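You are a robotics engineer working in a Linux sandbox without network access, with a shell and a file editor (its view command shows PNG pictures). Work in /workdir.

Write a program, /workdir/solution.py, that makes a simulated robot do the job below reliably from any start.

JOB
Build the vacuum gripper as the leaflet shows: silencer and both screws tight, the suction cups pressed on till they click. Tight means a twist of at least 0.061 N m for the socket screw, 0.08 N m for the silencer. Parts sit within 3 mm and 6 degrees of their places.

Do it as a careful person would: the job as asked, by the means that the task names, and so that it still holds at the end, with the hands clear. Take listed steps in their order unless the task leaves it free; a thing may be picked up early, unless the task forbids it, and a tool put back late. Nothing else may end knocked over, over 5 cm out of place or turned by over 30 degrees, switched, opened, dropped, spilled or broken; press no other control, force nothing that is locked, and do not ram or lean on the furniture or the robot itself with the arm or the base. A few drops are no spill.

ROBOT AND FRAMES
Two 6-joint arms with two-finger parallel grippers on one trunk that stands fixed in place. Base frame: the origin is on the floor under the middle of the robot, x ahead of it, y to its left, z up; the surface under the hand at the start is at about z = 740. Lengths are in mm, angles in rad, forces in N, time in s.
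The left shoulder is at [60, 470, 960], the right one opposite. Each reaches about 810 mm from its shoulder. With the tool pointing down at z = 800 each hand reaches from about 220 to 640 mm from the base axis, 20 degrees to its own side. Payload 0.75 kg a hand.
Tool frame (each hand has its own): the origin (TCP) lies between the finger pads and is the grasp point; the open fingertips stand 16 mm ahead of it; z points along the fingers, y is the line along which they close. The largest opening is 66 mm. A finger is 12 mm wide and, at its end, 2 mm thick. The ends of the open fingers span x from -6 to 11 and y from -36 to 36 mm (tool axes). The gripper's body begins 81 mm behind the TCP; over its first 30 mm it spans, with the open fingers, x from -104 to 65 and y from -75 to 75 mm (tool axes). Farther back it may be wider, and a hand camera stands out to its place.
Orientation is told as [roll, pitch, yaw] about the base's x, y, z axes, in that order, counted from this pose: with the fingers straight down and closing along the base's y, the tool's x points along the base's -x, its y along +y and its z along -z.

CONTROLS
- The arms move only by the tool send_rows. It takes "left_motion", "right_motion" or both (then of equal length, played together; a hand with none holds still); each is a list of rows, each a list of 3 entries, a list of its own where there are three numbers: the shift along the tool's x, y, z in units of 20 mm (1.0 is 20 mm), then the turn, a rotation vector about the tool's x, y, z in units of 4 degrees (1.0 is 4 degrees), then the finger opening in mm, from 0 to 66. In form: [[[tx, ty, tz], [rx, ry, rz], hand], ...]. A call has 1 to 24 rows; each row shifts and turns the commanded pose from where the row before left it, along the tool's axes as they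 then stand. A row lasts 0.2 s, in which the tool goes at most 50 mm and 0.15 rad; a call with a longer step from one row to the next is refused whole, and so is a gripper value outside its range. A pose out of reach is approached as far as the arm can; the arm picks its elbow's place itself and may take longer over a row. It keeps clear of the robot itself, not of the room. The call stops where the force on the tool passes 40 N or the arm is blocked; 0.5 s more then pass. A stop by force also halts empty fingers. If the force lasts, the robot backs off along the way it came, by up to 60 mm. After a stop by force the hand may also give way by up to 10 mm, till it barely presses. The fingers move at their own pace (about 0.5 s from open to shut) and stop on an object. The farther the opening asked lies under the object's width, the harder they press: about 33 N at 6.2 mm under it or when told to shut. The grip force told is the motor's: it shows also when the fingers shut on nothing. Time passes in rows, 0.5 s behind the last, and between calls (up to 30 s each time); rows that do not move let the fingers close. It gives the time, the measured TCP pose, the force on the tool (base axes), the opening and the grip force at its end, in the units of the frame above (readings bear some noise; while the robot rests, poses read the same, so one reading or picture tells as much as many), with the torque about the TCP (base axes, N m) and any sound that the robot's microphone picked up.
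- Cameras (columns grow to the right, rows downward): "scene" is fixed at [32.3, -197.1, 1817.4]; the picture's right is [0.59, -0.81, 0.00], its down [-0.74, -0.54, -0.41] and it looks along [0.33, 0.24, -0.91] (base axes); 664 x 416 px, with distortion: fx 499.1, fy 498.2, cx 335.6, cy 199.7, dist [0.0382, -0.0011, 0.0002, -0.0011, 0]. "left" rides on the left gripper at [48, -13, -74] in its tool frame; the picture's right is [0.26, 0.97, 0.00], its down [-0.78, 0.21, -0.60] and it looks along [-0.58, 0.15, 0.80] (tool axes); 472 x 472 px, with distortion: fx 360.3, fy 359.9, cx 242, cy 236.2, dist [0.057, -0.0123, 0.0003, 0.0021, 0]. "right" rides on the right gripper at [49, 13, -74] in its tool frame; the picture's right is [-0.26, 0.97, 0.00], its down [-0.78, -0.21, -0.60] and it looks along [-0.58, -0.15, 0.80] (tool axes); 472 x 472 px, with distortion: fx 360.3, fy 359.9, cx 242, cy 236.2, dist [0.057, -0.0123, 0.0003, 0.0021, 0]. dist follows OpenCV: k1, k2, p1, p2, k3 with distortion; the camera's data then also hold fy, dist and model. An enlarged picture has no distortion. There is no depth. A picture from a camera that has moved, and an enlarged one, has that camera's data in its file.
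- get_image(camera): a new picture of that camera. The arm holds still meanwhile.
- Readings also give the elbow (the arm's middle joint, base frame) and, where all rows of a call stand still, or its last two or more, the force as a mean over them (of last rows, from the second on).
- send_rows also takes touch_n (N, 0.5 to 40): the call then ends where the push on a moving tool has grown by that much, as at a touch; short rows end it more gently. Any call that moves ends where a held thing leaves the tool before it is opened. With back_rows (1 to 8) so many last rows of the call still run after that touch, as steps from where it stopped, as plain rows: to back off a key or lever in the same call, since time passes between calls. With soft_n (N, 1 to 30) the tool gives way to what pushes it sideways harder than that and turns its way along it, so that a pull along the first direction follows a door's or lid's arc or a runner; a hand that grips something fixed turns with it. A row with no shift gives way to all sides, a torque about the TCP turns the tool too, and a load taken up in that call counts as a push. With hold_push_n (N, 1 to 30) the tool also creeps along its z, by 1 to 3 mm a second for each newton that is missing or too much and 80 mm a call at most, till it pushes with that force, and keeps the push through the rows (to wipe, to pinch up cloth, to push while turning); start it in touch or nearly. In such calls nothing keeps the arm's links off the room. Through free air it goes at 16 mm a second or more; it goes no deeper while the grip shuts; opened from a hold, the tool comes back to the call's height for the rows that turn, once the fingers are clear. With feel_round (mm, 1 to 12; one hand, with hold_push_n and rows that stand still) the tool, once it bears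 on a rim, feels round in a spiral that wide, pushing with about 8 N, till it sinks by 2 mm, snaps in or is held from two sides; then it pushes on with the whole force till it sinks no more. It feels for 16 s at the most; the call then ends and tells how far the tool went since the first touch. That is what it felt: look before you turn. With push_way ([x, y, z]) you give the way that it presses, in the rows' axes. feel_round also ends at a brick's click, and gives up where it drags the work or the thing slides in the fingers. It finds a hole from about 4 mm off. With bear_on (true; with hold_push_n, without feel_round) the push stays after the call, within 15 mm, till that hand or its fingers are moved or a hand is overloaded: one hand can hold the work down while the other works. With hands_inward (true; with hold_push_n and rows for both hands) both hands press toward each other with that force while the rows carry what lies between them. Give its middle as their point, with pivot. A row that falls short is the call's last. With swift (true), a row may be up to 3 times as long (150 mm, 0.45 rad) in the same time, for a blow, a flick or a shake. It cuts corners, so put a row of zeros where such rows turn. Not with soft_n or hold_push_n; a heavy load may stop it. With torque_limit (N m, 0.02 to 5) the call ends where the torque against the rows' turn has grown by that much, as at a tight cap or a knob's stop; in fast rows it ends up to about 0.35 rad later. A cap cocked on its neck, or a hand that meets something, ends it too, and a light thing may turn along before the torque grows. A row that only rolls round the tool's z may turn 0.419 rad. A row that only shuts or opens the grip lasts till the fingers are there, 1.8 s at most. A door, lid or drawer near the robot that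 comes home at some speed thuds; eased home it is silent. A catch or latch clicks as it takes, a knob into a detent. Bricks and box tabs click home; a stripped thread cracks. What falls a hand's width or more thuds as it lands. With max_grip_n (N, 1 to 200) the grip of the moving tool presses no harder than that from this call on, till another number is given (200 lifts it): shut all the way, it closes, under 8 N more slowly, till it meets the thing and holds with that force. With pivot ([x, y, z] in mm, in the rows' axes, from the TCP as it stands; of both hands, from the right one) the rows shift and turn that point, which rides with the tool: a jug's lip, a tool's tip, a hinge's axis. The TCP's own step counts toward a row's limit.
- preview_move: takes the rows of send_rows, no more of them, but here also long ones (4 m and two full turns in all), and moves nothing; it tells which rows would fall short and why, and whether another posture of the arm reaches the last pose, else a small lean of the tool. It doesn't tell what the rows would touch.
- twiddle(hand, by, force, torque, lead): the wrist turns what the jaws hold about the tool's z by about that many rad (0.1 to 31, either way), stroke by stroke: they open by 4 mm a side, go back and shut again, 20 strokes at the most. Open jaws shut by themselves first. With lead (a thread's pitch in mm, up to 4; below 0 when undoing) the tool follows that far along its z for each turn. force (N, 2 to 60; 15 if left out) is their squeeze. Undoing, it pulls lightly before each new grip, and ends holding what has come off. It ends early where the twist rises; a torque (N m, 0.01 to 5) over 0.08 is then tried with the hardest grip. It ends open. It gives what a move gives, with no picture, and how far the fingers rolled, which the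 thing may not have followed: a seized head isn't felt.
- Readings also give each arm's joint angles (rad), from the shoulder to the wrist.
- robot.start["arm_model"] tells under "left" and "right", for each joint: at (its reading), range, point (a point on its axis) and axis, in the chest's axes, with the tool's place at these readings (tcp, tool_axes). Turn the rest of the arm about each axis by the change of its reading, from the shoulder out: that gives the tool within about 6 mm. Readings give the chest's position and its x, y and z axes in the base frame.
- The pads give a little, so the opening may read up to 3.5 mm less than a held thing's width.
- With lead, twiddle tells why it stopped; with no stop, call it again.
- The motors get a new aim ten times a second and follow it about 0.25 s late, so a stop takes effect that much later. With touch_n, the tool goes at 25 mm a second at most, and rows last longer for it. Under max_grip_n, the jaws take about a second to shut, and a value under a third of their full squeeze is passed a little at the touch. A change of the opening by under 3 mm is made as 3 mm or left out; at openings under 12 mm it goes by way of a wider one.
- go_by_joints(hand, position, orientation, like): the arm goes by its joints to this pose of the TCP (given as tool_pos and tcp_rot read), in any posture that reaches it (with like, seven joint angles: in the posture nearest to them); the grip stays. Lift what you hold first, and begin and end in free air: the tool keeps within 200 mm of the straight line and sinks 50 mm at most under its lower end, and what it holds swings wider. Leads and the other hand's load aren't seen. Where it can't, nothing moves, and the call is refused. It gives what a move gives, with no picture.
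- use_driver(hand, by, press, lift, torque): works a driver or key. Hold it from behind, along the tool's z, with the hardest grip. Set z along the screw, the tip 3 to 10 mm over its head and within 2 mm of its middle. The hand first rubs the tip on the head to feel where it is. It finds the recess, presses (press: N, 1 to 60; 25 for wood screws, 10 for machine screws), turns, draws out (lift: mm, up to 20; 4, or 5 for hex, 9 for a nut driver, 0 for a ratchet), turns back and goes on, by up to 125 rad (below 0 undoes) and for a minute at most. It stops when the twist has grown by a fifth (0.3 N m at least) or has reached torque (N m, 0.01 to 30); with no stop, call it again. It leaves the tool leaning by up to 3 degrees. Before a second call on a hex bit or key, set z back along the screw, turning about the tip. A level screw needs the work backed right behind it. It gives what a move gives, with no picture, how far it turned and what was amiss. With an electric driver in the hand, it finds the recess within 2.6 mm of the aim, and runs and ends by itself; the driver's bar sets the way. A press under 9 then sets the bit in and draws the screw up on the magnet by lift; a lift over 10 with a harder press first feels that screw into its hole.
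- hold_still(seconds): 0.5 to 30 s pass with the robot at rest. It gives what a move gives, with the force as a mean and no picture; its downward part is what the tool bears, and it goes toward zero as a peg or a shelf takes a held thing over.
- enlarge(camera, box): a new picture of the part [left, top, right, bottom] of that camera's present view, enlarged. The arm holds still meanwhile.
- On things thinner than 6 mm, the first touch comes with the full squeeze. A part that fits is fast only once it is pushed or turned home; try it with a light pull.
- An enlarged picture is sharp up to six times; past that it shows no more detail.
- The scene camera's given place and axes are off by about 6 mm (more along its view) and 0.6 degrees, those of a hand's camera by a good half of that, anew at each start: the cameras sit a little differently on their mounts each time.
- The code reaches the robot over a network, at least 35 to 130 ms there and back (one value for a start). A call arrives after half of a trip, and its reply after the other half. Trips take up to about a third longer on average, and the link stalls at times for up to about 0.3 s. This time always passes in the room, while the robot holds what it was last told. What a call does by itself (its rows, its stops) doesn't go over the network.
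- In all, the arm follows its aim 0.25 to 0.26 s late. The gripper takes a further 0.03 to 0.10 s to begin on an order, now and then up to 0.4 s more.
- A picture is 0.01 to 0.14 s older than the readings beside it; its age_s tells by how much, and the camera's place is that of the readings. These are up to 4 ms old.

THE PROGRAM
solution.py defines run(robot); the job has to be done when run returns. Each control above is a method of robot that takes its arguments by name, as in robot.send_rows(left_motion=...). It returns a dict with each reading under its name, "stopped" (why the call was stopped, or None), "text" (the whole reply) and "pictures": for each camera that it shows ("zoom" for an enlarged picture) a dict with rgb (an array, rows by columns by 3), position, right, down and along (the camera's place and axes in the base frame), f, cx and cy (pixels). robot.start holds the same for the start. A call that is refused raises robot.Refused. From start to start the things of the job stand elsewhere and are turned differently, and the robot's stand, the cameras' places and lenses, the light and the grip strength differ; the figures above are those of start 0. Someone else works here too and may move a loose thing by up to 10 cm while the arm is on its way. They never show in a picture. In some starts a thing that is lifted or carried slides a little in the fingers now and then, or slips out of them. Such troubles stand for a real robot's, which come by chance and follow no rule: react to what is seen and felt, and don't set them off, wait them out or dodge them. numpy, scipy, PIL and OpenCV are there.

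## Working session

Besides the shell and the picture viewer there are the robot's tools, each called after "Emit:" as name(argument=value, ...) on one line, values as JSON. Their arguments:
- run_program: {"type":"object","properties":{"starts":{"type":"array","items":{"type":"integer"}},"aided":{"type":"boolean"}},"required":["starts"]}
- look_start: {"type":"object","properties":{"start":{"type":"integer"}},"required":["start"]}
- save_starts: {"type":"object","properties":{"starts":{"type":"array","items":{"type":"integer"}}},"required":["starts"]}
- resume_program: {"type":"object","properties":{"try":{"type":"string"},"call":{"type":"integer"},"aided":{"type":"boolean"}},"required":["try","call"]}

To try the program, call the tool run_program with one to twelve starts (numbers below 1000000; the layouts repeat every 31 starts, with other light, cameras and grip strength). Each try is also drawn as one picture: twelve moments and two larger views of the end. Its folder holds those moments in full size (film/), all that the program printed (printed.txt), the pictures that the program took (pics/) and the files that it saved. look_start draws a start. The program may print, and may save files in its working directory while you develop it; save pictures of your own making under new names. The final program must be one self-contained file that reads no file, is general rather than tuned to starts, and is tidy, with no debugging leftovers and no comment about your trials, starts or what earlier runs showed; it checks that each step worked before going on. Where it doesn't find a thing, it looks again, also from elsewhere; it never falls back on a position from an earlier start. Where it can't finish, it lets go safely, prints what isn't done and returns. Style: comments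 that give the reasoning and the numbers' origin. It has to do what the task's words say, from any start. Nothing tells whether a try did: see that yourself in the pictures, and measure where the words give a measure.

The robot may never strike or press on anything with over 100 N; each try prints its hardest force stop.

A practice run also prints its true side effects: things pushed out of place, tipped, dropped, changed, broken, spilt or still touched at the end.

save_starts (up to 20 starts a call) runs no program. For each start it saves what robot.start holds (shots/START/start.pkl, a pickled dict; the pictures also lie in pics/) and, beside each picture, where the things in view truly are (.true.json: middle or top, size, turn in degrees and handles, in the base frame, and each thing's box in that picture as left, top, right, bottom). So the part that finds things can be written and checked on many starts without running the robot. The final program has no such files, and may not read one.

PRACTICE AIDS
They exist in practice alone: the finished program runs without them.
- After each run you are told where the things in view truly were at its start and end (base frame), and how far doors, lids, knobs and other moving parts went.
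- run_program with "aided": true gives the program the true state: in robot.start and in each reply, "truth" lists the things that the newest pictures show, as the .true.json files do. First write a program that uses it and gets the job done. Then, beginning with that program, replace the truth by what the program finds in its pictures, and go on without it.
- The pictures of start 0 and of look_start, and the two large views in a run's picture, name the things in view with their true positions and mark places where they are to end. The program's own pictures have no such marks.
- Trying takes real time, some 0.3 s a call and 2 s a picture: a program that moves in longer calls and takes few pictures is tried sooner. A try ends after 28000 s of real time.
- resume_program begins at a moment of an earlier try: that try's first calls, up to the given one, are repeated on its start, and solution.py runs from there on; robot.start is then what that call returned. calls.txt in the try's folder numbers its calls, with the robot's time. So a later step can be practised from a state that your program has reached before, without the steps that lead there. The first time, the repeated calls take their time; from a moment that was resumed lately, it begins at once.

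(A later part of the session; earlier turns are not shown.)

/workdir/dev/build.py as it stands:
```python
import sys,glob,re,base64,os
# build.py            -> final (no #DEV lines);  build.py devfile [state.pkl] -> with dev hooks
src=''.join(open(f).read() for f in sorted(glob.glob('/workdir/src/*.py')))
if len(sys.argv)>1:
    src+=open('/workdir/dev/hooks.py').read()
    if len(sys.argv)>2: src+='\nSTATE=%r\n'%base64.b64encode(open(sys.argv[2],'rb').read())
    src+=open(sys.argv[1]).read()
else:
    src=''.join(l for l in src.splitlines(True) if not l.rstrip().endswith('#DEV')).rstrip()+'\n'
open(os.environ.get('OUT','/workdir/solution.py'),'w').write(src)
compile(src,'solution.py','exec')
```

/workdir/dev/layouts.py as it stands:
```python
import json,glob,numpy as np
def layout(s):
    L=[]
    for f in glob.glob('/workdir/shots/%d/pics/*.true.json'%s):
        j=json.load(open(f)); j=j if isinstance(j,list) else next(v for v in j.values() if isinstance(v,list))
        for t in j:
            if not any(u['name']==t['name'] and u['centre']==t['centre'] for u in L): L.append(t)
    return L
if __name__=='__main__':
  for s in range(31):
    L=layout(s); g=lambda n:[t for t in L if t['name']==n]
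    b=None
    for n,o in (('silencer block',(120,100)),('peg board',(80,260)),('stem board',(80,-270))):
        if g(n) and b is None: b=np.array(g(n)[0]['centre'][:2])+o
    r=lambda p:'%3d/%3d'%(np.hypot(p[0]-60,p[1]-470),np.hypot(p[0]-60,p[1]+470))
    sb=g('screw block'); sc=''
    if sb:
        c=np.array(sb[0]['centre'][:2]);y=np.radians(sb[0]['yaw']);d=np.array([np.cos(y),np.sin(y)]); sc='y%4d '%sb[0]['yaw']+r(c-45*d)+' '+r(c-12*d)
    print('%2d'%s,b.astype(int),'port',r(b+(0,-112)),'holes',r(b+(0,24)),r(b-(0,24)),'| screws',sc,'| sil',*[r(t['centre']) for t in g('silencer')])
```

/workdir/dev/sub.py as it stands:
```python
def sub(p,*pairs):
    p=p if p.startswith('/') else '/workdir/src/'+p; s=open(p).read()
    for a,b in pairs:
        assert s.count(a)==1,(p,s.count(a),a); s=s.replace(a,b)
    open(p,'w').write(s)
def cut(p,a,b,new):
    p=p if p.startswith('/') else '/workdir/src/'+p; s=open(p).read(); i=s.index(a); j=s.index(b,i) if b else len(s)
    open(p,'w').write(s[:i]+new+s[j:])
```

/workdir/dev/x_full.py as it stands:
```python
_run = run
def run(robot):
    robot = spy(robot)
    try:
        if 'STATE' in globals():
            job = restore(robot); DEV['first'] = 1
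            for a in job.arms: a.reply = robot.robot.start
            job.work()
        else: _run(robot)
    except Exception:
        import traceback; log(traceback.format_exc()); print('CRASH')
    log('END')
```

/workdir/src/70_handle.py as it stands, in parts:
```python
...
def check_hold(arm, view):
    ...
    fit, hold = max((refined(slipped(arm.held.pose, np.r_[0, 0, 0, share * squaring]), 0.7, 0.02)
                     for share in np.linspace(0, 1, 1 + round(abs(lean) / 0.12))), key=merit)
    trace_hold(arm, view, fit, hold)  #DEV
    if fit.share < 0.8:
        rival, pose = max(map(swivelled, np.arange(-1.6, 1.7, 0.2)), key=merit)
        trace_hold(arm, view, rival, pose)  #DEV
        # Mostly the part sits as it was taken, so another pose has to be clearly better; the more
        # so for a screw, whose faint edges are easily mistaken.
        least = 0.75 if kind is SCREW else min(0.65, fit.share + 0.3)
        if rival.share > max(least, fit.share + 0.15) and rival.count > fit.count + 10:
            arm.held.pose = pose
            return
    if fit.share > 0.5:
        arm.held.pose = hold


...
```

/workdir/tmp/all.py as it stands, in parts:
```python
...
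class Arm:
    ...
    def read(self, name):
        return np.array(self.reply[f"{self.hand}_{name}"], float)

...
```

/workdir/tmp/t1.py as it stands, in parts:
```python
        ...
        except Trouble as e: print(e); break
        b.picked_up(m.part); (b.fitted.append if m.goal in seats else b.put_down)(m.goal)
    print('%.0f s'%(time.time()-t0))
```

```bash
cd /workdir; grep -n "emptied\|def forget\|PATIENCE\|def persist" src/*.py; sed -i 's/job.bench.screws_in_block=set(job.bench.screws_in_block)/job.bench.emptied=getattr(job.bench,"emptied",[])/' dev/fake.py; sed -i 's/b.picked_up(/b.forget(/' dev/tplan.py; python3 dev/build.py dev/x_full.py; python3 dev/names.py; time python3 dev/fake.py '027_start4/ck_j_57.pkl' 2>&1 | tail -30
```

```text
src/45_bench.py:99:        self.emptied = []   # the holes of the screw block that have no screw, the latest one last
src/45_bench.py:130:    def forget(self, part):
src/45_bench.py:133:        self.emptied += self.hole_in_block(part)
src/45_bench.py:138:        self.emptied = [hole for hole in self.emptied if hole not in self.hole_in_block(part)]
src/45_bench.py:171:                            if i not in self.emptied]
src/45_bench.py:177:        if block and self.emptied and self.missing(SCREW) > 0:
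src/45_bench.py:179:            self.put_down(Thing(SCREW, block.pose @ SCREWS_IN_BLOCK[self.emptied[-1]]))
src/80_job.py:5:PATIENCE = 12  # steps without progress; moving parts out of corners and turning them over takes some
src/80_job.py:77:        while in_vain < PATIENCE:
src/80_job.py:96:def persist(action, *arguments):
undefined STATE in restore
unused: ['time']
unknown attrs: ['BytesIO', 'Pickler', 'SPREAD', 'Unpickler', '__dict__', '__module__', 'b64decode', 'decompress', 'enlarge', 'exc_info', 'format_exc', 'getvalue', 'send_rows', 'stdout', 'suppress', 'write']
unused attrs: ['__getattr__', 'persistent_id', 'persistent_load', 'reducer_override']
[71 106s v29] MOVE silencer right [ 487. -427.  760.] -> [ 551. -165.  808.]  w 19 cost 0.1 pick 8/405 [-0.1  0.6  0.4] put 8/556 [ 0.   1.1 -0. ]
[89 133s v35] tighten right lean 0.06 half 1.20 cost 3.6
[164 221s v36] MOVE stem left [577. 345. 766.] -> [586.  -1. 812.]  w 12.5 cost 2.4 pick 40/543 [ 0.7  1.3 -2.1] put 40/575 [ 0.1  0.6 -0.1]
[181 246s v41] MOVE stem right [408. -63. 766.] -> [ 585. -105.  812.]  w 12.5 cost 1.1 pick 24/475 [-0.5  0.6  1.1] put 24/560 [-0.   0.8  0. ]
[198 270s v46] MOVE stem right [425.  59. 766.] -> [518.  -1. 812.]  w 12.5 cost 1.1 pick 32/546 [ 0.4  0.6 -0.8] put 32/549 [-0.   0.6  0. ]
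Trying anew: the stem sits askew in the fingers.
[212 287s v52] TROUBLE the stem sits askew in the fingers
Trying anew: no stem is to be seen.
[268 359s v78] TROUBLE no stem is to be seen
Trying anew: no stem is to be seen.
[322 426s v104] TROUBLE no stem is to be seen
Trying anew: no stem is to be seen.
[376 493s v130] TROUBLE no stem is to be seen
Trying anew: no stem is to be seen.
[430 560s v156] TROUBLE no stem is to be seen
Trying anew: no stem is to be seen.
[484 627s v182] TROUBLE no stem is to be seen
Trying anew: no stem is to be seen.
[538 693s v208] TROUBLE no stem is to be seen
Trying anew: no stem is to be seen.
[592 761s v234] TROUBLE no stem is to be seen
Trying anew: no stem is to be seen.
[646 828s v260] TROUBLE no stem is to be seen
Trying anew: no stem is to be seen.
[700 894s v286] TROUBLE no stem is to be seen
Trying anew: no stem is to be seen.
[754 962s v312] TROUBLE no stem is to be seen
Trying anew: no stem is to be seen.
[808 1029s v338] TROUBLE no stem is to be seen
done 1028.8000000000015 808
real	2m18.825s
user	2m23.691s
sys	0m1.858s
```

```bash
cd /workdir; cat > tmp/e1.py <<'EOF'
exec(open('/workdir/dev/sub.py').read())
sub('70_handle.py',("min(0.65, fit.share + 0.3)","np.clip(fit.share + 0.3, 0.5, 0.65)"))
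EOF
python3 tmp/e1.py; export OMP_NUM_THREADS=1; (timeout 500 python3 dev/thold.py keeper '028_start1' '028_start27' '028_start9' '028_start14' > tmp/th.txt 2>&1 &) ; python3 dev/build.py dev/x_full.py; time python3 dev/fake.py '027_start4/ck_j_57.pkl' 2>&1 | grep -v Trying | head -30; cat tmp/th.txt
```

```text
[57 0s v26] MOVE suction cup right [659. -92. 753.] -> [390.   0. 754.] RELAY w 31 cost 6.0 pick 37/583 [ 0.2  0.6 -2.8] put 37/534 [-0.8  1.  -0.7]
[71 106s v29] MOVE silencer right [ 487. -427.  760.] -> [ 551. -165.  808.]  w 19 cost 0.1 pick 8/405 [-0.1  0.6  0.4] put 8/556 [ 0.   1.1 -0. ]
[87 128s v34] tighten right lean 0.06 half 1.20 cost 3.6
[161 211s v35] MOVE stem left [577. 345. 766.] -> [586.  -1. 812.]  w 12.5 cost 2.4 pick 40/543 [ 0.7  1.3 -2.1] put 40/575 [ 0.1  0.6 -0.1]
[178 236s v40] MOVE stem right [408. -63. 766.] -> [ 585. -105.  812.]  w 12.5 cost 1.1 pick 24/475 [-0.5  0.6  1.1] put 24/560 [-0.   0.8  0. ]
[195 260s v45] MOVE stem right [425.  59. 766.] -> [518.  -1. 812.]  w 12.5 cost 1.1 pick 32/546 [ 0.4  0.6 -0.8] put 32/549 [-0.   0.6  0. ]
[211 281s v50] MOVE stem right [ 491. -168.  766.] -> [ 517. -105.  812.]  w 12.5 cost 0.6 pick 16/473 [ 0.1  0.6 -0.3] put 16/534 [-0.   0.9  0.1]
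[227 300s v55] MOVE keeper left [666. 102. 756.] -> [551. -53. 808.]  w 26 cost 6.0 pick 40/542 [-0.4  0.4  0.6] put 40/576 [-0.7  1.   1.3]
[245 324s v60] MOVE screw right [ 610. -335.  763.] -> [552. -29. 804.]  w 8.5 cost 3.9 pick 32/491 [-0.7  0.7  1.4] put 32/553 [ 0.1  0.7 -0.1]
[262 350s v64] MOVE screw right [ 619. -366.  763.] -> [551. -77. 804.]  w 8.5 cost 3.4 pick 24/507 [-0.4  0.8  1.1] put 24/550 [ 0.1  0.8 -0.2]
[278 374s v68] tighten right lean 0.50 half 0.45 cost 11.8
[783 1086s v69] tighten right lean 0.32 half 0.65 cost 9.2
[1145 1634s v70] MOVE suction cup right [ 380. -229.  754.] -> [586.  -1. 844.]  w 30 cost 2.3 pick 40/482 [ 0.5  1.4 -2.6] put 40/576 [ 0.1  0.6 -0.1]
[1163 1662s v75] MOVE suction cup right [ 560. -214.  754.] -> [518.  -1. 844.]  w 30 cost 1.2 pick 32/503 [ 0.7  0.8 -1.6] put 32/552 [-0.   0.7  0. ]
[1179 1682s v80] MOVE suction cup right [ 629. -208.  754.] -> [ 585. -105.  844.]  w 30 cost 1.0 pick 32/539 [ 0.6  0.7 -1. ] put 32/537 [-0.   0.6  0. ]
[1195 1702s v85] MOVE suction cup right [389.  -2. 754.] -> [ 517. -105.  844.]  w 30 cost 0.5 pick 16/519 [ 0.   0.7 -0. ] put 16/539 [-0.   1.   0.1]
done 1722.4000000000106 1211
1 58 keep  -0  | 100 0.97   0 0.00  0.1  0.3  0 |  98 0.94   0 0.00  0.1  0.3  0 |  35 0.35 102 0.98  0.0 -0.0  0
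27 93 keep  40  |   2 0.02  37 0.36  0.0  0.0  0 |   8 0.09  44 0.41  0.0  4.0  0 |   7 0.07  43 0.41  1.6 17.5 32
27 93 keep  40  |   2 0.02  37 0.36  0.0  0.0  0 |   8 0.08  78 0.42  0.0 -4.0  0 |   9 0.09  77 0.42  1.1  1.8  8
27 96 keep  16  |  95 0.95   0 0.00  0.3  0.0  0 |  97 0.97   0 0.00  0.2 -0.2  0 |  30 0.29  96 0.98  0.1 -0.0  0
9 61 keep  16  |  98 0.94   0 0.00  0.1 -0.2  0 | 100 0.96   0 0.00  0.3  0.0  0 |  16 0.16 101 0.97  0.0 -0.4  0
14 58 keep  48  |  57 0.67  61 0.71  0.8  0.3  0 |  24 0.28  45 0.25  0.0  4.0  0 |  14 0.14  62 0.66  5.7 -1.2  1
14 58 keep  48  |  57 0.67  61 0.71  0.8  0.3  0 |  24 0.28  45 0.25  0.0  4.0  0 |  25 0.16  57 0.58 10.7 -2.6  1
0.7261524200439453
real	1m17.196s
user	1m16.586s
sys	0m0.294s
```

Emit:
run_program(starts=[2,4,5,12,13,15,17,19,22,24,28,30], aided=true)

```text
start 2: the program ran to its end; ended at 1064 s after 743 calls; force stops 0; side effects: none; picture: runs/029_start2/film.png
truly, at the start (base frame, mm): brass stem middle [581.0, 167.0, 766.0], turned -52.0 degrees; brass stem middle [522.0, -65.0, 766.0], turned -84.0 degrees; brass stem middle [498.0, 29.0, 766.0], turned -151.0 degrees; brass stem middle [580.0, 242.0, 766.0], turned 120.0 degrees; keeper middle [466.0, 175.0, 756.0], turned -92.0 degrees; suction cup middle [488.0, -226.0, 754.0], turned 52.0 degrees; suction cup middle [320.0, -115.0, 754.0], turned 47.0 degrees; suction cup middle [470.0, -287.0, 754.0], turned -162.0 degrees; suction cup middle [366.0, -489.0, 754.0], turned -111.0 degrees; socket screw middle [542.0, -363.0, 763.0], turned -87.0 degrees; socket screw middle [544.0, -396.0, 763.0], turned -87.0 degrees; silencer middle [356.0, -47.0, 761.0], turned -150.0 degrees; stem board middle [360.0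, 170.0, 751.0], turned -90.0 degrees; keeper rest middle [466.0, 175.0, 746.0], turned -92.0 degrees; silencer block middle [320.0, -200.0, 747.0], turned -90.0 degrees; peg board middle [360.0, -360.0, 747.0], turned -90.0 degrees
truly, at the end (base frame, mm): brass stem middle [411.0, -48.0, 812.0], turned -90.0 degrees; brass stem middle [479.0, -152.0, 812.0], turned -56.0 degrees; brass stem middle [411.0, -152.0, 812.0], turned 39.0 degrees; brass stem middle [479.0, -48.0, 812.0], turned 124.0 degrees; keeper middle [445.0, -100.0, 809.0], turned -90.0 degrees; suction cup middle [479.0, -152.0, 844.0], turned 12.0 degrees; suction cup middle [411.0, -48.0, 844.0], turned -150.0 degrees; suction cup middle [411.0, -152.0, 844.0], turned -108.0 degrees; socket screw middle [445.0, -124.0, 799.0], turned -114.0 degrees; silencer middle [445.0, -212.0, 806.0], turned -114.0 degrees; hex driver middle [546.0, -446.0, 807.0], turned -87.0 degrees; peg board middle [360.0, -360.0, 747.0], turned -90.0 degrees; screw block middle [544.0, -408.0, 755.0], turned -87.0 degrees; silencer block middle [320.0, -200.0, 747.0], turned -90.0 degrees; stem board middle [360.0, 170.0, 751.0], turned -90.0 degrees; keeper rest middle [466.0, 177.0, 746.0], turned -92.0 degrees
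Looking again: something has been moved.
Looking again: the suction cup is not where it was seen.
The vacuum gripper is built.

start 4: the program ran to its end; ended at 1593 s after 981 calls; force stops 0; side effects: none; picture: runs/029_start4/film.png
truly, at the start (base frame, mm): brass stem middle [569.0, 348.0, 766.0], turned -65.0 degrees; brass stem middle [484.0, -165.0, 766.0], turned 175.0 degrees; brass stem middle [419.0, 61.0, 766.0], turned -138.0 degrees; brass stem middle [402.0, -60.0, 766.0], turned -165.0 degrees; keeper middle [659.0, 106.0, 756.0], turned -106.0 degrees; suction cup middle [374.0, -227.0, 754.0], turned -108.0 degrees; suction cup middle [553.0, -212.0, 754.0], turned -6.0 degrees; suction cup middle [622.0, -205.0, 754.0], turned 44.0 degrees; suction cup middle [652.0, -89.0, 754.0], turned -69.0 degrees; socket screw middle [605.0, -332.0, 763.0], turned -73.0 degrees; socket screw middle [614.0, -364.0, 763.0], turned -73.0 degrees; silencer middle [482.0, -423.0, 761.0], turned 113.0 degrees; silencer block middle [420.0, -150.0, 747.0], turned -90.0 degrees; peg board middle [460.0, -310.0, 747.0], turned -90.0 degrees; stem board middle [460.0, 220.0, 751.0], turned -90.0 degrees; hex driver middle [628.0, -412.0, 807.0], turned -73.0 degrees
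truly, at the end (base frame, mm): brass stem middle [511.0, -102.0, 812.0], turned 170.0 degrees; brass stem middle [511.0, 2.0, 812.0], turned -169.0 degrees; brass stem middle [579.0, -102.0, 812.0], turned -146.0 degrees; keeper middle [544.0, -50.0, 809.0], turned -90.0 degrees; suction cup middle [579.0, 2.0, 844.0], turned 140.0 degrees; suction cup middle [511.0, 2.0, 844.0], turned -40.0 degrees; suction cup middle [579.0, -102.0, 844.0], turned 22.0 degrees; suction cup middle [511.0, -102.0, 844.0], turned -132.0 degrees; silencer middle [545.0, -162.0, 806.0], turned 141.0 degrees; peg board middle [460.0, -310.0, 747.0], turned -90.0 degrees; hex driver middle [629.0, -411.0, 807.0], turned -73.0 degrees; stem board middle [460.0, 220.0, 751.0], turned -90.0 degrees; screw block middle [618.0, -375.0, 755.0], turned -73.0 degrees; silencer block middle [420.0, -150.0, 747.0], turned -90.0 degrees
The vacuum gripper is built.

start 5: the program ran to its end; ended at 1031 s after 744 calls; force stops 0; side effects: none; picture: runs/029_start5/film.png
truly, at the start (base frame, mm): brass stem middle [277.0, 254.0, 766.0], turned 144.0 degrees; brass stem middle [636.0, 436.0, 766.0], turned -34.0 degrees; brass stem middle [331.0, 163.0, 766.0], turned -125.0 degrees; brass stem middle [325.0, 253.0, 748.0], turned -8.0 degrees; keeper middle [473.0, 384.0, 756.0], turned -75.0 degrees; suction cup middle [325.0, -14.0, 754.0], turned -172.0 degrees; suction cup middle [493.0, 247.0, 754.0], turned -30.0 degrees; suction cup middle [377.0, 223.0, 754.0], turned 15.0 degrees; suction cup middle [532.0, 21.0, 754.0], turned 175.0 degrees; socket screw middle [477.0, -84.0, 763.0], turned -91.0 degrees; socket screw middle [476.0, -117.0, 763.0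], turned -91.0 degrees; silencer middle [550.0, -87.0, 761.0], turned 115.0 degrees; silencer block middle [320.0, 50.0, 747.0], turned -90.0 degrees; hex driver middle [474.0, -168.0, 807.0], turned -91.0 degrees; peg board middle [360.0, -110.0, 747.0], turned -90.0 degrees; stem board middle [324.0, 409.0, 751.0], turned -97.0 degrees
truly, at the end (base frame, mm): brass stem middle [479.0, 202.0, 812.0], turned 154.0 degrees; brass stem middle [479.0, 98.0, 812.0], turned -79.0 degrees; brass stem middle [411.0, 202.0, 812.0], turned -119.0 degrees; brass stem middle [411.0, 98.0, 812.0], turned 146.0 degrees; keeper middle [446.0, 150.0, 809.0], turned -90.0 degrees; suction cup middle [411.0, 202.0, 844.0], turned -150.0 degrees; suction cup middle [479.0, 98.0, 844.0], turned 35.0 degrees; suction cup middle [479.0, 202.0, 844.0], turned -7.0 degrees; suction cup middle [411.0, 98.0, 844.0], turned -174.0 degrees; socket screw middle [445.0, 174.0, 799.0], turned -15.0 degrees; silencer middle [445.0, 38.0, 806.0], turned 143.0 degrees; stem board middle [324.0, 409.0, 751.0], turned -97.0 degrees; keeper rest middle [473.0, 384.0, 746.0], turned -75.0 degrees; hex driver middle [475.0, -167.0, 807.0], turned -91.0 degrees; screw block middle [476.0, -129.0, 755.0], turned -91.0 degrees; peg board middle [360.0, -110.0, 747.0], turned -90.0 degrees
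Trying anew: the hand did not get to the suction cup.
The vacuum gripper is built.

start 12: the program ran to its end; ended at 1448 s after 858 calls; force stops 0; side effects: none; picture: runs/029_start12/film.png
truly, at the start (base frame, mm): brass stem middle [657.0, 253.0, 766.0], turned -169.0 degrees; brass stem middle [636.0, -3.0, 766.0], turned 2.0 degrees; brass stem middle [334.0, 74.0, 766.0], turned 64.0 degrees; brass stem middle [433.0, 110.0, 766.0], turned -127.0 degrees; keeper middle [526.0, 169.0, 756.0], turned -76.0 degrees; suction cup middle [599.0, -60.0, 754.0], turned -76.0 degrees; suction cup middle [411.0, 1.0, 754.0], turned -162.0 degrees; suction cup middle [349.0, -8.0, 754.0], turned 6.0 degrees; suction cup middle [484.0, -238.0, 754.0], turned -128.0 degrees; socket screw middle [558.0, -181.0, 763.0], turned -67.0 degrees; socket screw middle [571.0, -212.0, 763.0], turned -67.0 degrees; silencer middle [550.0, -385.0, 761.0], turned -64.0 degrees; silencer block middle [370.0, -100.0, 747.0], turned -90.0 degrees; peg board middle [410.0, -260.0, 747.0], turned -90.0 degrees; hex driver middle [590.0, -259.0, 807.0], turned -67.0 degrees; screw block middle [576.0, -223.0, 755.0], turned -67.0 degrees
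truly, at the end (base frame, mm): brass stem middle [529.0, 52.0, 812.0], turned 169.0 degrees; brass stem middle [461.0, -52.0, 812.0], turned -101.0 degrees; brass stem middle [529.0, -52.0, 812.0], turned 34.0 degrees; brass stem middle [461.0, 52.0, 812.0], turned -124.0 degrees; keeper middle [495.0, 1.0, 809.0], turned -90.0 degrees; suction cup middle [461.0, 52.0, 844.0], turned -156.0 degrees; suction cup middle [529.0, -52.0, 844.0], turned -129.0 degrees; suction cup middle [529.0, 52.0, 844.0], turned -16.0 degrees; suction cup middle [461.0, -52.0, 844.0], turned 76.0 degrees; socket screw middle [495.0, -24.0, 799.0], turned -14.0 degrees; stem board middle [410.0, 270.0, 751.0], turned -90.0 degrees; peg board middle [410.0, -260.0, 747.0], turned -90.0 degrees; hex driver middle [591.0, -258.0, 807.0], turned -67.0 degrees; screw block middle [576.0, -223.0, 755.0], turned -67.0 degrees; keeper rest middle [526.0, 168.0, 746.0], turned -76.0 degrees
Looking again: something has been moved.
Looking again: the suction cup is not where it was seen.
The vacuum gripper is built.

start 13: the program ran to its end; ended at 1602 s after 1010 calls; force stops 0; side effects: none; picture: runs/029_start13/film.png
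truly, at the start (base frame, mm): brass stem middle [357.0, 56.0, 766.0], turned 103.0 degrees; brass stem middle [492.0, 116.0, 766.0], turned -116.0 degrees; brass stem middle [447.0, 112.0, 766.0], turned -76.0 degrees; brass stem middle [394.0, -31.0, 766.0], turned -157.0 degrees; keeper middle [608.0, 216.0, 756.0], turned -100.0 degrees; suction cup middle [562.0, -170.0, 754.0], turned -111.0 degrees; suction cup middle [458.0, -356.0, 754.0], turned -9.0 degrees; suction cup middle [621.0, -259.0, 754.0], turned -104.0 degrees; suction cup middle [368.0, -359.0, 754.0], turned -35.0 degrees; socket screw middle [535.0, -245.0, 763.0], turned -86.0 degrees; socket screw middle [537.0, -278.0, 763.0], turned -86.0 degrees; silencer middle [450.0, -134.0, 761.0], turned 147.0 degrees; hex driver middle [540.0, -329.0, 807.0], turned -86.0 degrees; peg board middle [410.0, -260.0, 747.0], turned -90.0 degrees; silencer block middle [370.0, -100.0, 747.0], turned -90.0 degrees; screw block middle [538.0, -290.0, 755.0], turned -86.0 degrees
truly, at the end (base frame, mm): brass stem middle [529.0, -52.0, 812.0], turned 101.0 degrees; brass stem middle [529.0, 52.0, 812.0], turned -79.0 degrees; brass stem middle [461.0, 52.0, 812.0], turned -79.0 degrees; brass stem middle [461.0, -52.0, 812.0], turned -169.0 degrees; keeper middle [495.0, -1.0, 809.0], turned -91.0 degrees; suction cup middle [461.0, 52.0, 844.0], turned -178.0 degrees; suction cup middle [529.0, 52.0, 844.0], turned -158.0 degrees; socket screw middle [495.0, 24.0, 799.0], turned -19.0 degrees; silencer middle [495.0, -112.0, 806.0], turned 159.0 degrees; hex driver middle [540.0, -329.0, 807.0], turned -86.0 degrees; stem board middle [410.0, 270.0, 751.0], turned -90.0 degrees; peg board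 middle [410.0, -260.0, 747.0], turned -90.0 degrees; screw block middle [538.0, -290.0, 755.0], turned -86.0 degrees
Looking again: something has been moved.
The vacuum gripper is built.

start 15: the program ran to its end; ended at 1904 s after 1307 calls; force stops 0; side effects: none; picture: runs/029_start15/film.png
truly, at the start (base frame, mm): brass stem middle [486.0, 134.0, 766.0], turned -102.0 degrees; brass stem middle [446.0, 97.0, 766.0], turned 57.0 degrees; brass stem middle [672.0, 177.0, 766.0], turned -101.0 degrees; brass stem middle [362.0, 319.0, 766.0], turned -44.0 degrees; keeper middle [577.0, 287.0, 756.0], turned -108.0 degrees; suction cup middle [395.0, -352.0, 754.0], turned 25.0 degrees; suction cup middle [453.0, 41.0, 754.0], turned 88.0 degrees; suction cup middle [478.0, -216.0, 762.0], turned -114.0 degrees; suction cup middle [683.0, -148.0, 754.0], turned 54.0 degrees; socket screw middle [575.0, -195.0, 763.0], turned -89.0 degrees; socket screw middle [576.0, -228.0, 763.0], turned -89.0 degrees; stem board middle [460.0, 320.0, 751.0], turned -90.0 degrees; silencer block middle [420.0, -50.0, 747.0], turned -90.0 degrees; peg board middle [461.0, -177.0, 747.0], turned -82.0 degrees; hex driver middle [577.0, -279.0, 807.0], turned -89.0 degrees
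truly, at the end (base frame, mm): brass stem middle [511.0, 102.0, 812.0], turned -79.0 degrees; brass stem middle [511.0, -2.0, 812.0], turned 11.0 degrees; brass stem middle [579.0, -2.0, 812.0], turned -101.0 degrees; keeper middle [545.0, 51.0, 809.0], turned -90.0 degrees; suction cup middle [395.0, -352.0, 754.0], turned 25.0 degrees; suction cup middle [453.0, 41.0, 754.0], turned 88.0 degrees; suction cup middle [478.0, -216.0, 762.0], turned -114.0 degrees; suction cup middle [683.0, -148.0, 754.0], turned 54.0 degrees; socket screw middle [545.0, 26.0, 799.0], turned -74.0 degrees; silencer middle [545.0, -62.0, 806.0], turned -8.0 degrees; silencer block middle [420.0, -50.0, 747.0], turned -90.0 degrees; peg board middle [461.0, -177.0, 747.0], turned -82.0 degrees; keeper rest middle [578.0, 286.0, 746.0], turned -107.0 degrees; screw block middle [576.0, -240.0, 755.0], turned -89.0 degrees; leaflet middle [852.0, 31.0, 873.0], turned -94.0 degrees; hex driver middle [577.0, -278.0, 807.0], turned -89.0 degrees
Trying anew: the screw does not get tight.
CRASH

start 17: the program ran to its end; ended at 1089 s after 797 calls; force stops 0; side effects: none; picture: runs/029_start17/film.png
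truly, at the start (base frame, mm): brass stem middle [396.0, 127.0, 766.0], turned 77.0 degrees; brass stem middle [456.0, 237.0, 766.0], turned 154.0 degrees; brass stem middle [502.0, 416.0, 766.0], turned 75.0 degrees; brass stem middle [467.0, 480.0, 766.0], turned 98.0 degrees; keeper middle [551.0, 236.0, 756.0], turned -81.0 degrees; suction cup middle [586.0, -90.0, 754.0], turned 58.0 degrees; suction cup middle [351.0, 30.0, 754.0], turned 63.0 degrees; suction cup middle [495.0, -161.0, 754.0], turned 47.0 degrees; suction cup middle [602.0, -250.0, 754.0], turned 55.0 degrees; socket screw middle [486.0, -247.0, 763.0], turned -93.0 degrees; socket screw middle [485.0, -280.0, 763.0], turned -93.0 degrees; silencer middle [518.0, 58.0, 761.0], turned -93.0 degrees; silencer block middle [320.0, -100.0, 747.0], turned -90.0 degrees; stem board middle [360.0, 270.0, 751.0], turned -90.0 degrees; peg board middle [360.0, -260.0, 747.0], turned -90.0 degrees; hex driver middle [482.0, -331.0, 807.0], turned -93.0 degrees
truly, at the end (base frame, mm): brass stem middle [479.0, 52.0, 812.0], turned 40.0 degrees; brass stem middle [411.0, -52.0, 812.0], turned 79.0 degrees; brass stem middle [411.0, 52.0, 812.0], turned 34.0 degrees; brass stem middle [479.0, -52.0, 812.0], turned 173.0 degrees; keeper middle [446.0, 0.0, 809.0], turned -90.0 degrees; suction cup middle [411.0, 52.0, 844.0], turned 46.0 degrees; suction cup middle [479.0, 52.0, 844.0], turned -158.0 degrees; suction cup middle [411.0, -52.0, 844.0], turned 2.0 degrees; suction cup middle [479.0, -52.0, 844.0], turned 79.0 degrees; socket screw middle [445.0, 24.0, 799.0], turned -12.0 degrees; silencer middle [445.0, -112.0, 806.0], turned 174.0 degrees; hex driver middle [483.0, -330.0, 807.0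], turned -93.0 degrees; stem board middle [360.0, 270.0, 751.0], turned -90.0 degrees; screw block middle [484.0, -292.0, 755.0], turned -93.0 degrees; peg board middle [360.0, -260.0, 747.0], turned -90.0 degrees; keeper rest middle [551.0, 236.0, 746.0], turned -80.0 degrees
Looking again: something has been moved.
Looking again: something has been moved.
The vacuum gripper is built.

start 19: the program ran to its end; ended at 1257 s after 831 calls; force stops 0; side effects: none; picture: runs/029_start19/film.png
truly, at the start (base frame, mm): brass stem middle [533.0, 200.0, 766.0], turned -51.0 degrees; brass stem middle [529.0, 123.0, 766.0], turned -115.0 degrees; brass stem middle [366.0, 149.0, 766.0], turned -127.0 degrees; brass stem middle [288.0, 162.0, 766.0], turned 59.0 degrees; keeper middle [511.0, 307.0, 756.0], turned -92.0 degrees; suction cup middle [291.0, -117.0, 754.0], turned -52.0 degrees; suction cup middle [436.0, 147.0, 754.0], turned 97.0 degrees; suction cup middle [413.0, -366.0, 754.0], turned 46.0 degrees; suction cup middle [515.0, -16.0, 754.0], turned 69.0 degrees; socket screw middle [518.0, -199.0, 763.0], turned -115.0 degrees; socket screw middle [504.0, -228.0, 763.0], turned -115.0 degrees; silencer middle [396.0, -93.0, 761.0], turned -25.0 degrees; stem board middle [360.0, 320.0, 751.0], turned -90.0 degrees; silencer block middle [320.0, -50.0, 747.0], turned -90.0 degrees; keeper rest middle [511.0, 307.0, 746.0], turned -92.0 degrees; hex driver middle [482.0, -274.0, 807.0], turned -115.0 degrees
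truly, at the end (base frame, mm): brass stem middle [479.0, -2.0, 812.0], turned -32.0 degrees; brass stem middle [411.0, -2.0, 812.0], turned -179.0 degrees; brass stem middle [411.0, 102.0, 812.0], turned -124.0 degrees; brass stem middle [479.0, 102.0, 812.0], turned 79.0 degrees; keeper middle [444.0, 49.0, 809.0], turned -90.0 degrees; suction cup middle [479.0, -2.0, 844.0], turned -29.0 degrees; suction cup middle [479.0, 102.0, 844.0], turned 142.0 degrees; suction cup middle [411.0, -2.0, 844.0], turned 14.0 degrees; suction cup middle [411.0, 102.0, 844.0], turned 56.0 degrees; socket screw middle [445.0, 74.0, 799.0], turned -45.0 degrees; socket screw middle [445.0, 26.0, 799.0], turned -18.0 degrees; silencer middle [445.0, -62.0, 806.0], turned -41.0 degrees; hex driver middle [483.0, -273.0, 807.0], turned -115.0 degrees; stem board middle [360.0, 320.0, 751.0], turned -90.0 degrees; keeper rest middle [510.0, 307.0, 746.0], turned -92.0 degrees; screw block middle [499.0, -239.0, 755.0], turned -115.0 degrees
Looking again: something has been moved.
Looking again: something has been moved.
The vacuum gripper is built.

start 22: the program ran to its end; ended at 997 s after 730 calls; force stops 0; side effects: none; picture: runs/029_start22/film.png
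truly, at the start (base frame, mm): brass stem middle [318.0, 140.0, 748.0], turned -134.0 degrees; brass stem middle [663.0, 152.0, 766.0], turned 106.0 degrees; brass stem middle [555.0, -17.0, 766.0], turned -158.0 degrees; brass stem middle [543.0, 41.0, 766.0], turned 172.0 degrees; keeper middle [541.0, 186.0, 756.0], turned -81.0 degrees; suction cup middle [394.0, -23.0, 754.0], turned 21.0 degrees; suction cup middle [550.0, -245.0, 754.0], turned 119.0 degrees; suction cup middle [637.0, -66.0, 754.0], turned 94.0 degrees; suction cup middle [514.0, -371.0, 754.0], turned 115.0 degrees; socket screw middle [584.0, -375.0, 763.0], turned -90.0 degrees; socket screw middle [584.0, -408.0, 763.0], turned -90.0 degrees; silencer middle [359.0, -111.0, 761.0], turned 128.0 degrees; peg board middle [410.0, -360.0, 747.0], turned -90.0 degrees; silencer block middle [370.0, -200.0, 747.0], turned -90.0 degrees; stem board middle [417.0, 174.0, 751.0], turned -100.0 degrees; hex driver middle [583.0, -458.0, 807.0], turned -90.0 degrees
truly, at the end (base frame, mm): brass stem middle [461.0, -152.0, 812.0], turned 134.0 degrees; brass stem middle [461.0, -48.0, 812.0], turned 74.0 degrees; brass stem middle [529.0, -48.0, 812.0], turned -101.0 degrees; brass stem middle [529.0, -152.0, 812.0], turned 116.0 degrees; keeper middle [496.0, -101.0, 809.0], turned -90.0 degrees; suction cup middle [461.0, -48.0, 844.0], turned 33.0 degrees; suction cup middle [461.0, -152.0, 844.0], turned 175.0 degrees; suction cup middle [529.0, -48.0, 844.0], turned 47.0 degrees; suction cup middle [529.0, -152.0, 844.0], turned 138.0 degrees; socket screw middle [495.0, -124.0, 799.0], turned 164.0 degrees; silencer middle [495.0, -212.0, 806.0], turned 116.0 degrees; hex driver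 middle [584.0, -458.0, 807.0], turned -90.0 degrees; peg board middle [410.0, -360.0, 747.0], turned -90.0 degrees; screw block middle [584.0, -420.0, 755.0], turned -90.0 degrees; silencer block middle [370.0, -200.0, 747.0], turned -90.0 degrees; stem board middle [417.0, 174.0, 751.0], turned -100.0 degrees
The vacuum gripper is built.

start 24: the program ran to its end; ended at 1561 s after 979 calls; force stops 0; side effects: none; picture: runs/029_start24/film.png
truly, at the start (base frame, mm): brass stem middle [578.0, 229.0, 766.0], turned -166.0 degrees; brass stem middle [574.0, -59.0, 766.0], turned -60.0 degrees; brass stem middle [524.0, -58.0, 766.0], turned -162.0 degrees; brass stem middle [415.0, -129.0, 766.0], turned 104.0 degrees; keeper middle [598.0, 64.0, 756.0], turned -89.0 degrees; suction cup middle [447.0, -186.0, 754.0], turned -64.0 degrees; suction cup middle [500.0, -278.0, 754.0], turned -1.0 degrees; suction cup middle [369.0, -341.0, 754.0], turned 76.0 degrees; suction cup middle [442.0, -311.0, 754.0], turned 126.0 degrees; socket screw middle [658.0, -380.0, 763.0], turned -110.0 degrees; socket screw middle [647.0, -411.0, 763.0], turned -110.0 degrees; silencer middle [625.0, -316.0, 761.0], turned -115.0 degrees; stem board middle [460.0, 120.0, 751.0], turned -90.0 degrees; silencer block middle [420.0, -250.0, 747.0], turned -90.0 degrees; keeper rest middle [598.0, 64.0, 746.0], turned -89.0 degrees; peg board middle [460.0, -410.0, 747.0], turned -90.0 degrees
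truly, at the end (base frame, mm): brass stem middle [511.0, -98.0, 812.0], turned -110.0 degrees; brass stem middle [579.0, -202.0, 812.0], turned -166.0 degrees; brass stem middle [544.0, -90.0, 810.0], turned -76.0 degrees; brass stem middle [511.0, -202.0, 812.0], turned 94.0 degrees; keeper middle [598.0, 64.0, 756.0], turned -89.0 degrees; suction cup middle [369.0, -341.0, 754.0], turned 76.0 degrees; suction cup middle [442.0, -311.0, 754.0], turned 126.0 degrees; socket screw middle [658.0, -380.0, 763.0], turned -110.0 degrees; socket screw middle [647.0, -411.0, 763.0], turned -110.0 degrees; silencer middle [545.0, -262.0, 806.0], turned -117.0 degrees; peg board middle [460.0, -410.0, 747.0], turned -90.0 degrees; hex driver middle [629.0, -458.0, 807.0], turned -110.0 degrees; silencer block middle [420.0, -250.0, 747.0], turned -90.0 degrees; screw block middle [643.0, -422.0, 755.0], turned -110.0 degrees; stem board middle [460.0, 120.0, 751.0], turned -90.0 degrees
Trying anew: the stem has slipped out of the fingers.
Trying anew: no stem is to be seen.
Trying anew: no stem is to be seen.
Trying anew: no stem is to be seen.
Trying anew: no stem is to be seen.
Trying anew: no stem is to be seen.
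Trying anew: no stem is to be seen.
Trying anew: no stem is to be seen.
Trying anew: no stem is to be seen.
Trying anew: no stem is to be seen.
Trying anew: no stem is to be seen.
Trying anew: no stem is to be seen.
Trying anew: no stem is to be seen.
Not done: fit a stem, fit a keeper, fit a screw, tighten a screw, fit a screw, tighten a screw, fit a suction cup, fit a suction cup, fit a suction cup, fit a suction cup.

start 28: the program ran to its end; ended at 1319 s after 858 calls; force stops 0; side effects: none; picture: runs/029_start28/film.png
truly, at the start (base frame, mm): brass stem middle [456.0, 339.0, 766.0], turned -179.0 degrees; brass stem middle [529.0, 157.0, 766.0], turned -177.0 degrees; brass stem middle [360.0, 175.0, 766.0], turned -1.0 degrees; brass stem middle [341.0, 359.0, 766.0], turned 140.0 degrees; keeper middle [545.0, 300.0, 756.0], turned -81.0 degrees; suction cup middle [602.0, -123.0, 754.0], turned -51.0 degrees; suction cup middle [359.0, 117.0, 754.0], turned -124.0 degrees; suction cup middle [511.0, -103.0, 754.0], turned 37.0 degrees; suction cup middle [355.0, -182.0, 762.0], turned 65.0 degrees; socket screw middle [559.0, -195.0, 763.0], turned -92.0 degrees; socket screw middle [558.0, -228.0, 763.0], turned -92.0 degrees; silencer middle [588.0, 52.0, 761.0], turned 76.0 degrees; silencer block middle [370.0, -50.0, 747.0], turned -90.0 degrees; peg board middle [396.0, -199.0, 747.0], turned -106.0 degrees; hex driver middle [555.0, -279.0, 807.0], turned -92.0 degrees; stem board middle [410.0, 320.0, 751.0], turned -90.0 degrees
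truly, at the end (base frame, mm): brass stem middle [461.0, 102.0, 812.0], turned 130.0 degrees; brass stem middle [461.0, -2.0, 812.0], turned -149.0 degrees; brass stem middle [529.0, 102.0, 812.0], turned -51.0 degrees; brass stem middle [529.0, -2.0, 812.0], turned -56.0 degrees; keeper middle [496.0, 50.0, 809.0], turned -90.0 degrees; suction cup middle [529.0, -2.0, 844.0], turned -63.0 degrees; suction cup middle [529.0, 102.0, 844.0], turned -159.0 degrees; suction cup middle [461.0, -2.0, 844.0], turned -8.0 degrees; suction cup middle [461.0, 102.0, 844.0], turned -82.0 degrees; stem board middle [410.0, 320.0, 751.0], turned -90.0 degrees; hex driver middle [556.0, -278.0, 807.0], turned -92.0 degrees; peg board middle [396.0, -199.0, 747.0], turned -105.0 degrees; keeper rest middle [544.0, 300.0, 746.0], turned -81.0 degrees; screw block middle [557.0, -240.0, 755.0], turned -92.0 degrees
The vacuum gripper is built.

start 30: the program ran to its end; ended at 1850 s after 1092 calls; force stops 0; side effects: none; picture: runs/029_start30/film.png
truly, at the start (base frame, mm): brass stem middle [476.0, 106.0, 766.0], turned 2.0 degrees; brass stem middle [619.0, 532.0, 766.0], turned -102.0 degrees; brass stem middle [597.0, 486.0, 766.0], turned 89.0 degrees; brass stem middle [515.0, 232.0, 766.0], turned -177.0 degrees; keeper middle [594.0, 370.0, 756.0], turned -99.0 degrees; suction cup middle [432.0, -35.0, 754.0], turned -57.0 degrees; suction cup middle [420.0, 247.0, 754.0], turned -16.0 degrees; suction cup middle [640.0, 66.0, 754.0], turned -156.0 degrees; suction cup middle [426.0, -159.0, 762.0], turned -54.0 degrees; socket screw middle [595.0, -97.0, 763.0], turned -93.0 degrees; socket screw middle [593.0, -130.0, 763.0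], turned -93.0 degrees; silencer middle [612.0, 7.0, 761.0], turned 105.0 degrees; silencer block middle [420.0, 50.0, 747.0], turned -90.0 degrees; peg board middle [427.0, -140.0, 747.0], turned -90.0 degrees; hex driver middle [589.0, -180.0, 807.0], turned -93.0 degrees; screw block middle [592.0, -142.0, 755.0], turned -93.0 degrees
truly, at the end (base frame, mm): brass stem middle [579.0, 98.0, 812.0], turned -31.0 degrees; brass stem middle [511.0, 98.0, 812.0], turned -124.0 degrees; brass stem middle [511.0, 202.0, 812.0], turned 47.0 degrees; brass stem middle [579.0, 202.0, 812.0], turned -109.0 degrees; keeper middle [545.0, 150.0, 809.0], turned -90.0 degrees; suction cup middle [432.0, -35.0, 754.0], turned -57.0 degrees; suction cup middle [420.0, 247.0, 754.0], turned -16.0 degrees; suction cup middle [640.0, 66.0, 754.0], turned -156.0 degrees; suction cup middle [426.0, -159.0, 762.0], turned -54.0 degrees; socket screw middle [491.0, 82.0, 743.0], turned 6.0 degrees; socket screw middle [545.0, 174.0, 804.0], turned 51.0 degrees; silencer middle [545.0, 38.0, 806.0], turned 82.0 degrees; stem board middle [460.0, 420.0, 751.0], turned -90.0 degrees; keeper rest middle [595.0, 370.0, 746.0], turned -99.0 degrees; peg board middle [427.0, -140.0, 747.0], turned -90.0 degrees
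Looking again: something has been moved.
Trying anew: stopped in row 5 (right hand): the held thing left the tool; the commanded pose is now the measured one.
Trying anew: there is no way to bring a screw to its place.
Trying anew: there is no way to bring a screw to its place.
Trying anew: there is no way to bring a screw to its place.
Trying anew: there is no way to bring a screw to its place.
Trying anew: there is no way to bring a screw to its place.
Trying anew: there is no way to bring a screw to its place.
Trying anew: there is no way to bring a screw to its place.
Trying anew: there is no way to bring a screw to its place.
Trying anew: there is no way to bring a screw to its place.
Trying anew: there is no way to bring a screw to its place.
Trying anew: there is no way to bring a screw to its place.
Trying anew: there is no way to bring a screw to its place.
Not done: tighten a screw, fit a screw, tighten a screw, fit a suction cup, fit a suction cup, fit a suction cup, fit a suction cup.
```

```bash
cd /workdir; grep -n "tighten\|TROUBLE\|PUT BACK" runs/029_start15/log.txt | head; grep "stroke" runs/029_start15/log.txt | awk 'NR>10' | cut -c1-200 | awk 'NR%4==0 || NR>38' | head -60
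```

```text
65:[93 155s v33] tighten right lean 0.40 half 0.65 cost 8.8
226:[433 698s v69] tighten left lean 0.52 half 0.45 cost 12.1
419:[994 1431s v91] TROUBLE the screw does not get tight
421:[996 1434s v91] tighten left lean 0.52 half 0.45 cost 12.1
575:    tighten(self.arms, bench, part)
577:  File "solution.py", line 2047, in tighten
[220 377s v34]   stroke 2.9 [-0.02] idle 0.000 w 17.7 [-0.2  0.1 -3. ] 
[442 717s v70]   stroke 0.1 [-0.07] idle 0.000 w 7.1 [-0.1  0.3 -0.1] 
[464 754s v70]   stroke 0.7 [-0.02] idle 0.000 w 7.4 [-0.1  0.2 -0.2] 
[487 791s v70]   stroke 1.3 [-0.01] idle 0.000 w 7.1 [-0.2  0.3 -0.2] 
[507 825s v70]   stroke 1.9 [-0.05] idle 0.000 w 7.4 [-0.1  0.4 -0.2] 
[529 862s v70]   stroke 2.4 [0.01] idle 0.000 w 7.1 [-0.3  0.2 -0.3] 
[550 898s v70]   stroke 3.0 [-0.01] idle 0.000 w 7.4 [-0.1  0.1 -0.2] 
[571 934s v70]   stroke 3.6 [0.03] idle 0.000 w 7.1 [-0.2  0.1 -0.3] 
[593 970s v70]   stroke 4.2 [-0.02] idle 0.000 w 7.4 [-0.2  0.  -0.1] 
[610 998s v70]   stroke 4.6 [-0.03] idle 0.000 w 6.8 [-0.1  0.4 -0.3] 
[616 1008s v70]   stroke 4.7 [-0.01] idle 0.000 w 7.1 [-0.1 -0.2 -0. ] 
[622 1017s v70]   stroke 4.9 [-0.05] idle 0.000 w 7.4 [-0.3  0.3 -0.2] 
[629 1028s v70]   stroke 5.0 [-0.04] idle 0.000 w 7.4 [-0.3  0.2 -0.1] 
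[637 1039s v70]   stroke 5.2 [0.02] idle 0.000 w 7.4 [-0.5  1.1 -0.4] 
[646 1052s v70]   stroke 5.3 [-0.03] idle 0.000 w 7.4 [-0.3  0.  -0. ] 
[652 1062s v70]   stroke 5.4 [-0.] idle 0.000 w 6.8 [-0.2  0.4 -0.2] 
[658 1072s v70]   stroke 5.6 [-0.] idle 0.000 w 6.8 [-0.1  0.2 -0.2] 
[663 1080s v70]   stroke 5.7 [0.01] idle 0.000 w 6.8 [-0.2  0.9 -0.3] 
[669 1090s v70]   stroke 5.9 [0.02] idle 0.000 w 6.8 [-0.1  0.5 -0.2] 
[674 1099s v70]   stroke 6.0 [0.02] idle 0.000 w 7.1 [-0.3  0.8 -0.2] 
[689 1114s v71]   stroke 6.2 [ 0.05  0.07  0.06  0.04  0.03 -0.    0.01  0.   -0.  ] idle 0.000 w 7.1 [ 0.   0.1 -0.3] [545.  26. 799.] t0 y-52.0
[704 1129s v72]   stroke 6.3 [ 0.02  0.07 -0.    0.01  0.03  0.01  0.07  0.06  0.04] idle 0.000 w 7.1 [-0.6  1.3 -0.3] [545.  26. 799.] t0 y-53.0
[719 1144s v73]   stroke 6.4 [ 0.06 -0.    0.    0.03  0.05  0.01  0.01  0.01  0.03] idle 0.000 w 7.1 [-0.6  1.5 -0.3] [545.  26. 799.] t0 y-54.0
[733 1159s v74]   stroke 6.6 [-0.01  0.01  0.04  0.08  0.06  0.04  0.02 -0.02 -0.  ] idle 0.000 w 7.1 [-0.4  1.2  0.1] [545.  26. 799.] t0 y-56.0
[747 1174s v75]   stroke 6.7 [ 0.01  0.05  0.1  -0.    0.05  0.06  0.08  0.01 -0.  ] idle 0.000 w 7.4 [-0.1 -0.2 -0.2] [545.  26. 799.] t0 y-57.0
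[762 1190s v76]   stroke 6.9 [ 0.03 -0.02  0.09  0.04  0.05  0.06  0.    0.04  0.04] idle 0.000 w 7.4 [ 0.2 -0.6 -0.2] [545.  26. 799.] t0 y-58.0
[780 1209s v77]   stroke 7.0 [ 0.02  0.04  0.08  0.03  0.01  0.03  0.02 -0.01  0.01] idle 0.000 w 7.1 [-0.6  1.4 -0. ] [545.  26. 799.] t0 y-59.0
[796 1225s v78]   stroke 7.2 [0.02 0.01 0.07 0.05 0.08 0.05 0.03 0.01 0.03] idle 0.000 w 7.4 [ 0.1  0.1 -0.2] [545.  26. 799.] t0 y-60.0
[811 1241s v79]   stroke 7.3 [ 0.02  0.04 -0.01  0.03  0.09  0.02  0.06 -0.    0.03] idle 0.000 w 7.1 [-0.4  1.2 -0.2] [545.  26. 799.] t0 y-61.0
[826 1256s v80]   stroke 7.4 [0.07 0.04 0.05 0.05 0.06 0.02 0.04 0.03 0.07] idle 0.000 w 7.1 [-0.5  1.1 -0.1] [545.  26. 799.] t0 y-62.0
[840 1270s v81]   stroke 7.6 [0.03 0.02 0.02 0.09 0.02 0.02 0.03 0.   0.02] idle 0.000 w 7.4 [-0.1  0.5 -0.3] [545.  26. 799.] t0 y-63.0
[854 1285s v82]   stroke 7.7 [ 0.04  0.    0.06  0.1   0.04  0.02  0.07  0.01 -0.  ] idle 0.000 w 7.4 [ 0.1 -0.2 -0.2] [545.  26. 799.] t0 y-63.0
[868 1299s v83]   stroke 7.9 [-0.    0.02  0.01  0.02  0.04  0.05  0.03  0.05  0.01] idle 0.000 w 7.4 [-0.4  1.  -0.5] [545.  26. 799.] t0 y-64.0
[882 1314s v84]   stroke 8.0 [ 0.03  0.01  0.02  0.07  0.05 -0.01  0.04  0.05  0.01] idle 0.000 w 7.1 [-0.2  0.7 -0. ] [545.  26. 799.] t0 y-65.0
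[896 1328s v85]   stroke 8.2 [-0.01  0.04  0.04  0.03  0.06  0.06  0.03 -0.01  0.06] idle 0.000 w 7.1 [-0.4  1.  -0.2] [545.  26. 799.] t0 y-65.0
[910 1342s v86]   stroke 8.3 [0.02 0.01 0.01 0.03 0.05 0.05 0.1  0.04 0.02] idle 0.000 w 7.4 [-0.2  0.7 -0.1] [545.  26. 799.] t0 y-66.0
[924 1357s v87]   stroke 8.5 [ 0.   -0.01  0.01  0.03  0.02  0.05  0.    0.05 -0.  ] idle 0.000 w 7.4 [-0.   0.1 -0.2] [545.  26. 799.] t0 y-66.0
[938 1371s v88]   stroke 8.6 [-0.04  0.03  0.02  0.03  0.04  0.03  0.03  0.08  0.04] idle 0.000 w 7.4 [ 0.4 -0.5 -0.2] [545.  26. 799.] t0 y-67.0
[952 1386s v89]   stroke 8.7 [ 0.01  0.04  0.02 -0.01  0.01  0.02  0.06  0.07  0.03] idle 0.000 w 7.4 [ 0.5 -0.9 -0.2] [545.  26. 799.] t0 y-67.0
[966 1400s v90]   stroke 8.9 [-0.   -0.01 -0.01  0.01 -0.02  0.06  0.05  0.06  0.03] idle 0.000 w 7.1 [-0.3  0.9 -0.3] [545.  26. 799.] t0 y-67.0
[980 1415s v91]   stroke 9.0 [ 0.05  0.06 -0.01  0.06 -0.    0.06  0.05  0.06  0.04] idle 0.000 w 7.4 [ 0.1 -0.2 -0.3] [545.  26. 799.] t0 y-68.0
[1004 1447s v92]   stroke 0.1 [0.07] idle 0.000 w 7.4 [-1.  -0.5 -0.2] 
[1009 1455s v92]   stroke 0.3 [0.04] idle 0.000 w 7.4 [-1.2 -0.4  0.2] 
[1016 1466s v92]   stroke 0.4 [0.04] idle 0.000 w 7.4 [-1.4 -0.3  0.1] 
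[1022 1476s v92]   stroke 0.6 [0.08] idle 0.000 w 7.4 [-1.2 -0.3  0.4] 
[1027 1484s v92]   stroke 0.7 [0.08] idle 0.000 w 7.4 [-1.2 -0.  -0. ] 
[1032 1493s v92]   stroke 0.9 [0.05] idle 0.000 w 7.4 [-1.3 -0.2 -0.3] 
[1037 1502s v92]   stroke 1.0 [0.07] idle 0.000 w 7.1 [-1.  -0.5  0.2] 
[1042 1510s v92]   stroke 1.1 [0.03] idle 0.000 w 7.4 [-0.8 -0.9 -0. ] 
[1047 1519s v92]   stroke 1.3 [0.07] idle 0.000 w 7.1 [-1.2  0.1  0.1] 
[1052 1528s v92]   stroke 1.4 [0.08] idle 0.000 w 7.4 [-1.3 -0.4 -0.1] 
[1057 1536s v92]   stroke 1.6 [0.05] idle 0.000 w 7.4 [-0.6 -1.1 -0. ] 
[1062 1545s v92]   stroke 1.7 [0.07] idle 0.000 w 7.4 [-1.  -0.6 -0.1] 
[1068 1554s v92]   stroke 1.9 [0.06] idle 0.000 w 7.4 [-0.9 -1.2 -0.1] 
[1073 1563s v92]   stroke 2.0 [0.03] idle 0.000 w 7.4 [-0.8 -1.  -0.2] 
[1078 1572s v92]   stroke 2.1 [0.03] idle 0.000 w 7.4 [-1.  -0.2 -0.3] 
[1083 1580s v92]   stroke 2.3 [0.05] idle 0.000 w 7.4 [-1.2 -0.4  0. ] 
[1088 1589s v92]   stroke 2.4 [0.04] idle 0.000 w 7.4 [-0.7 -1.3 -0.4] 
[1093 1598s v92]   stroke 2.6 [0.06] idle 0.000 w 7.4 [-0.9 -1.2  0.1] 
[1098 1606s v92]   stroke 2.7 [0.08] idle 0.000 w 7.4 [-1.1 -0.4  0.1] 
```

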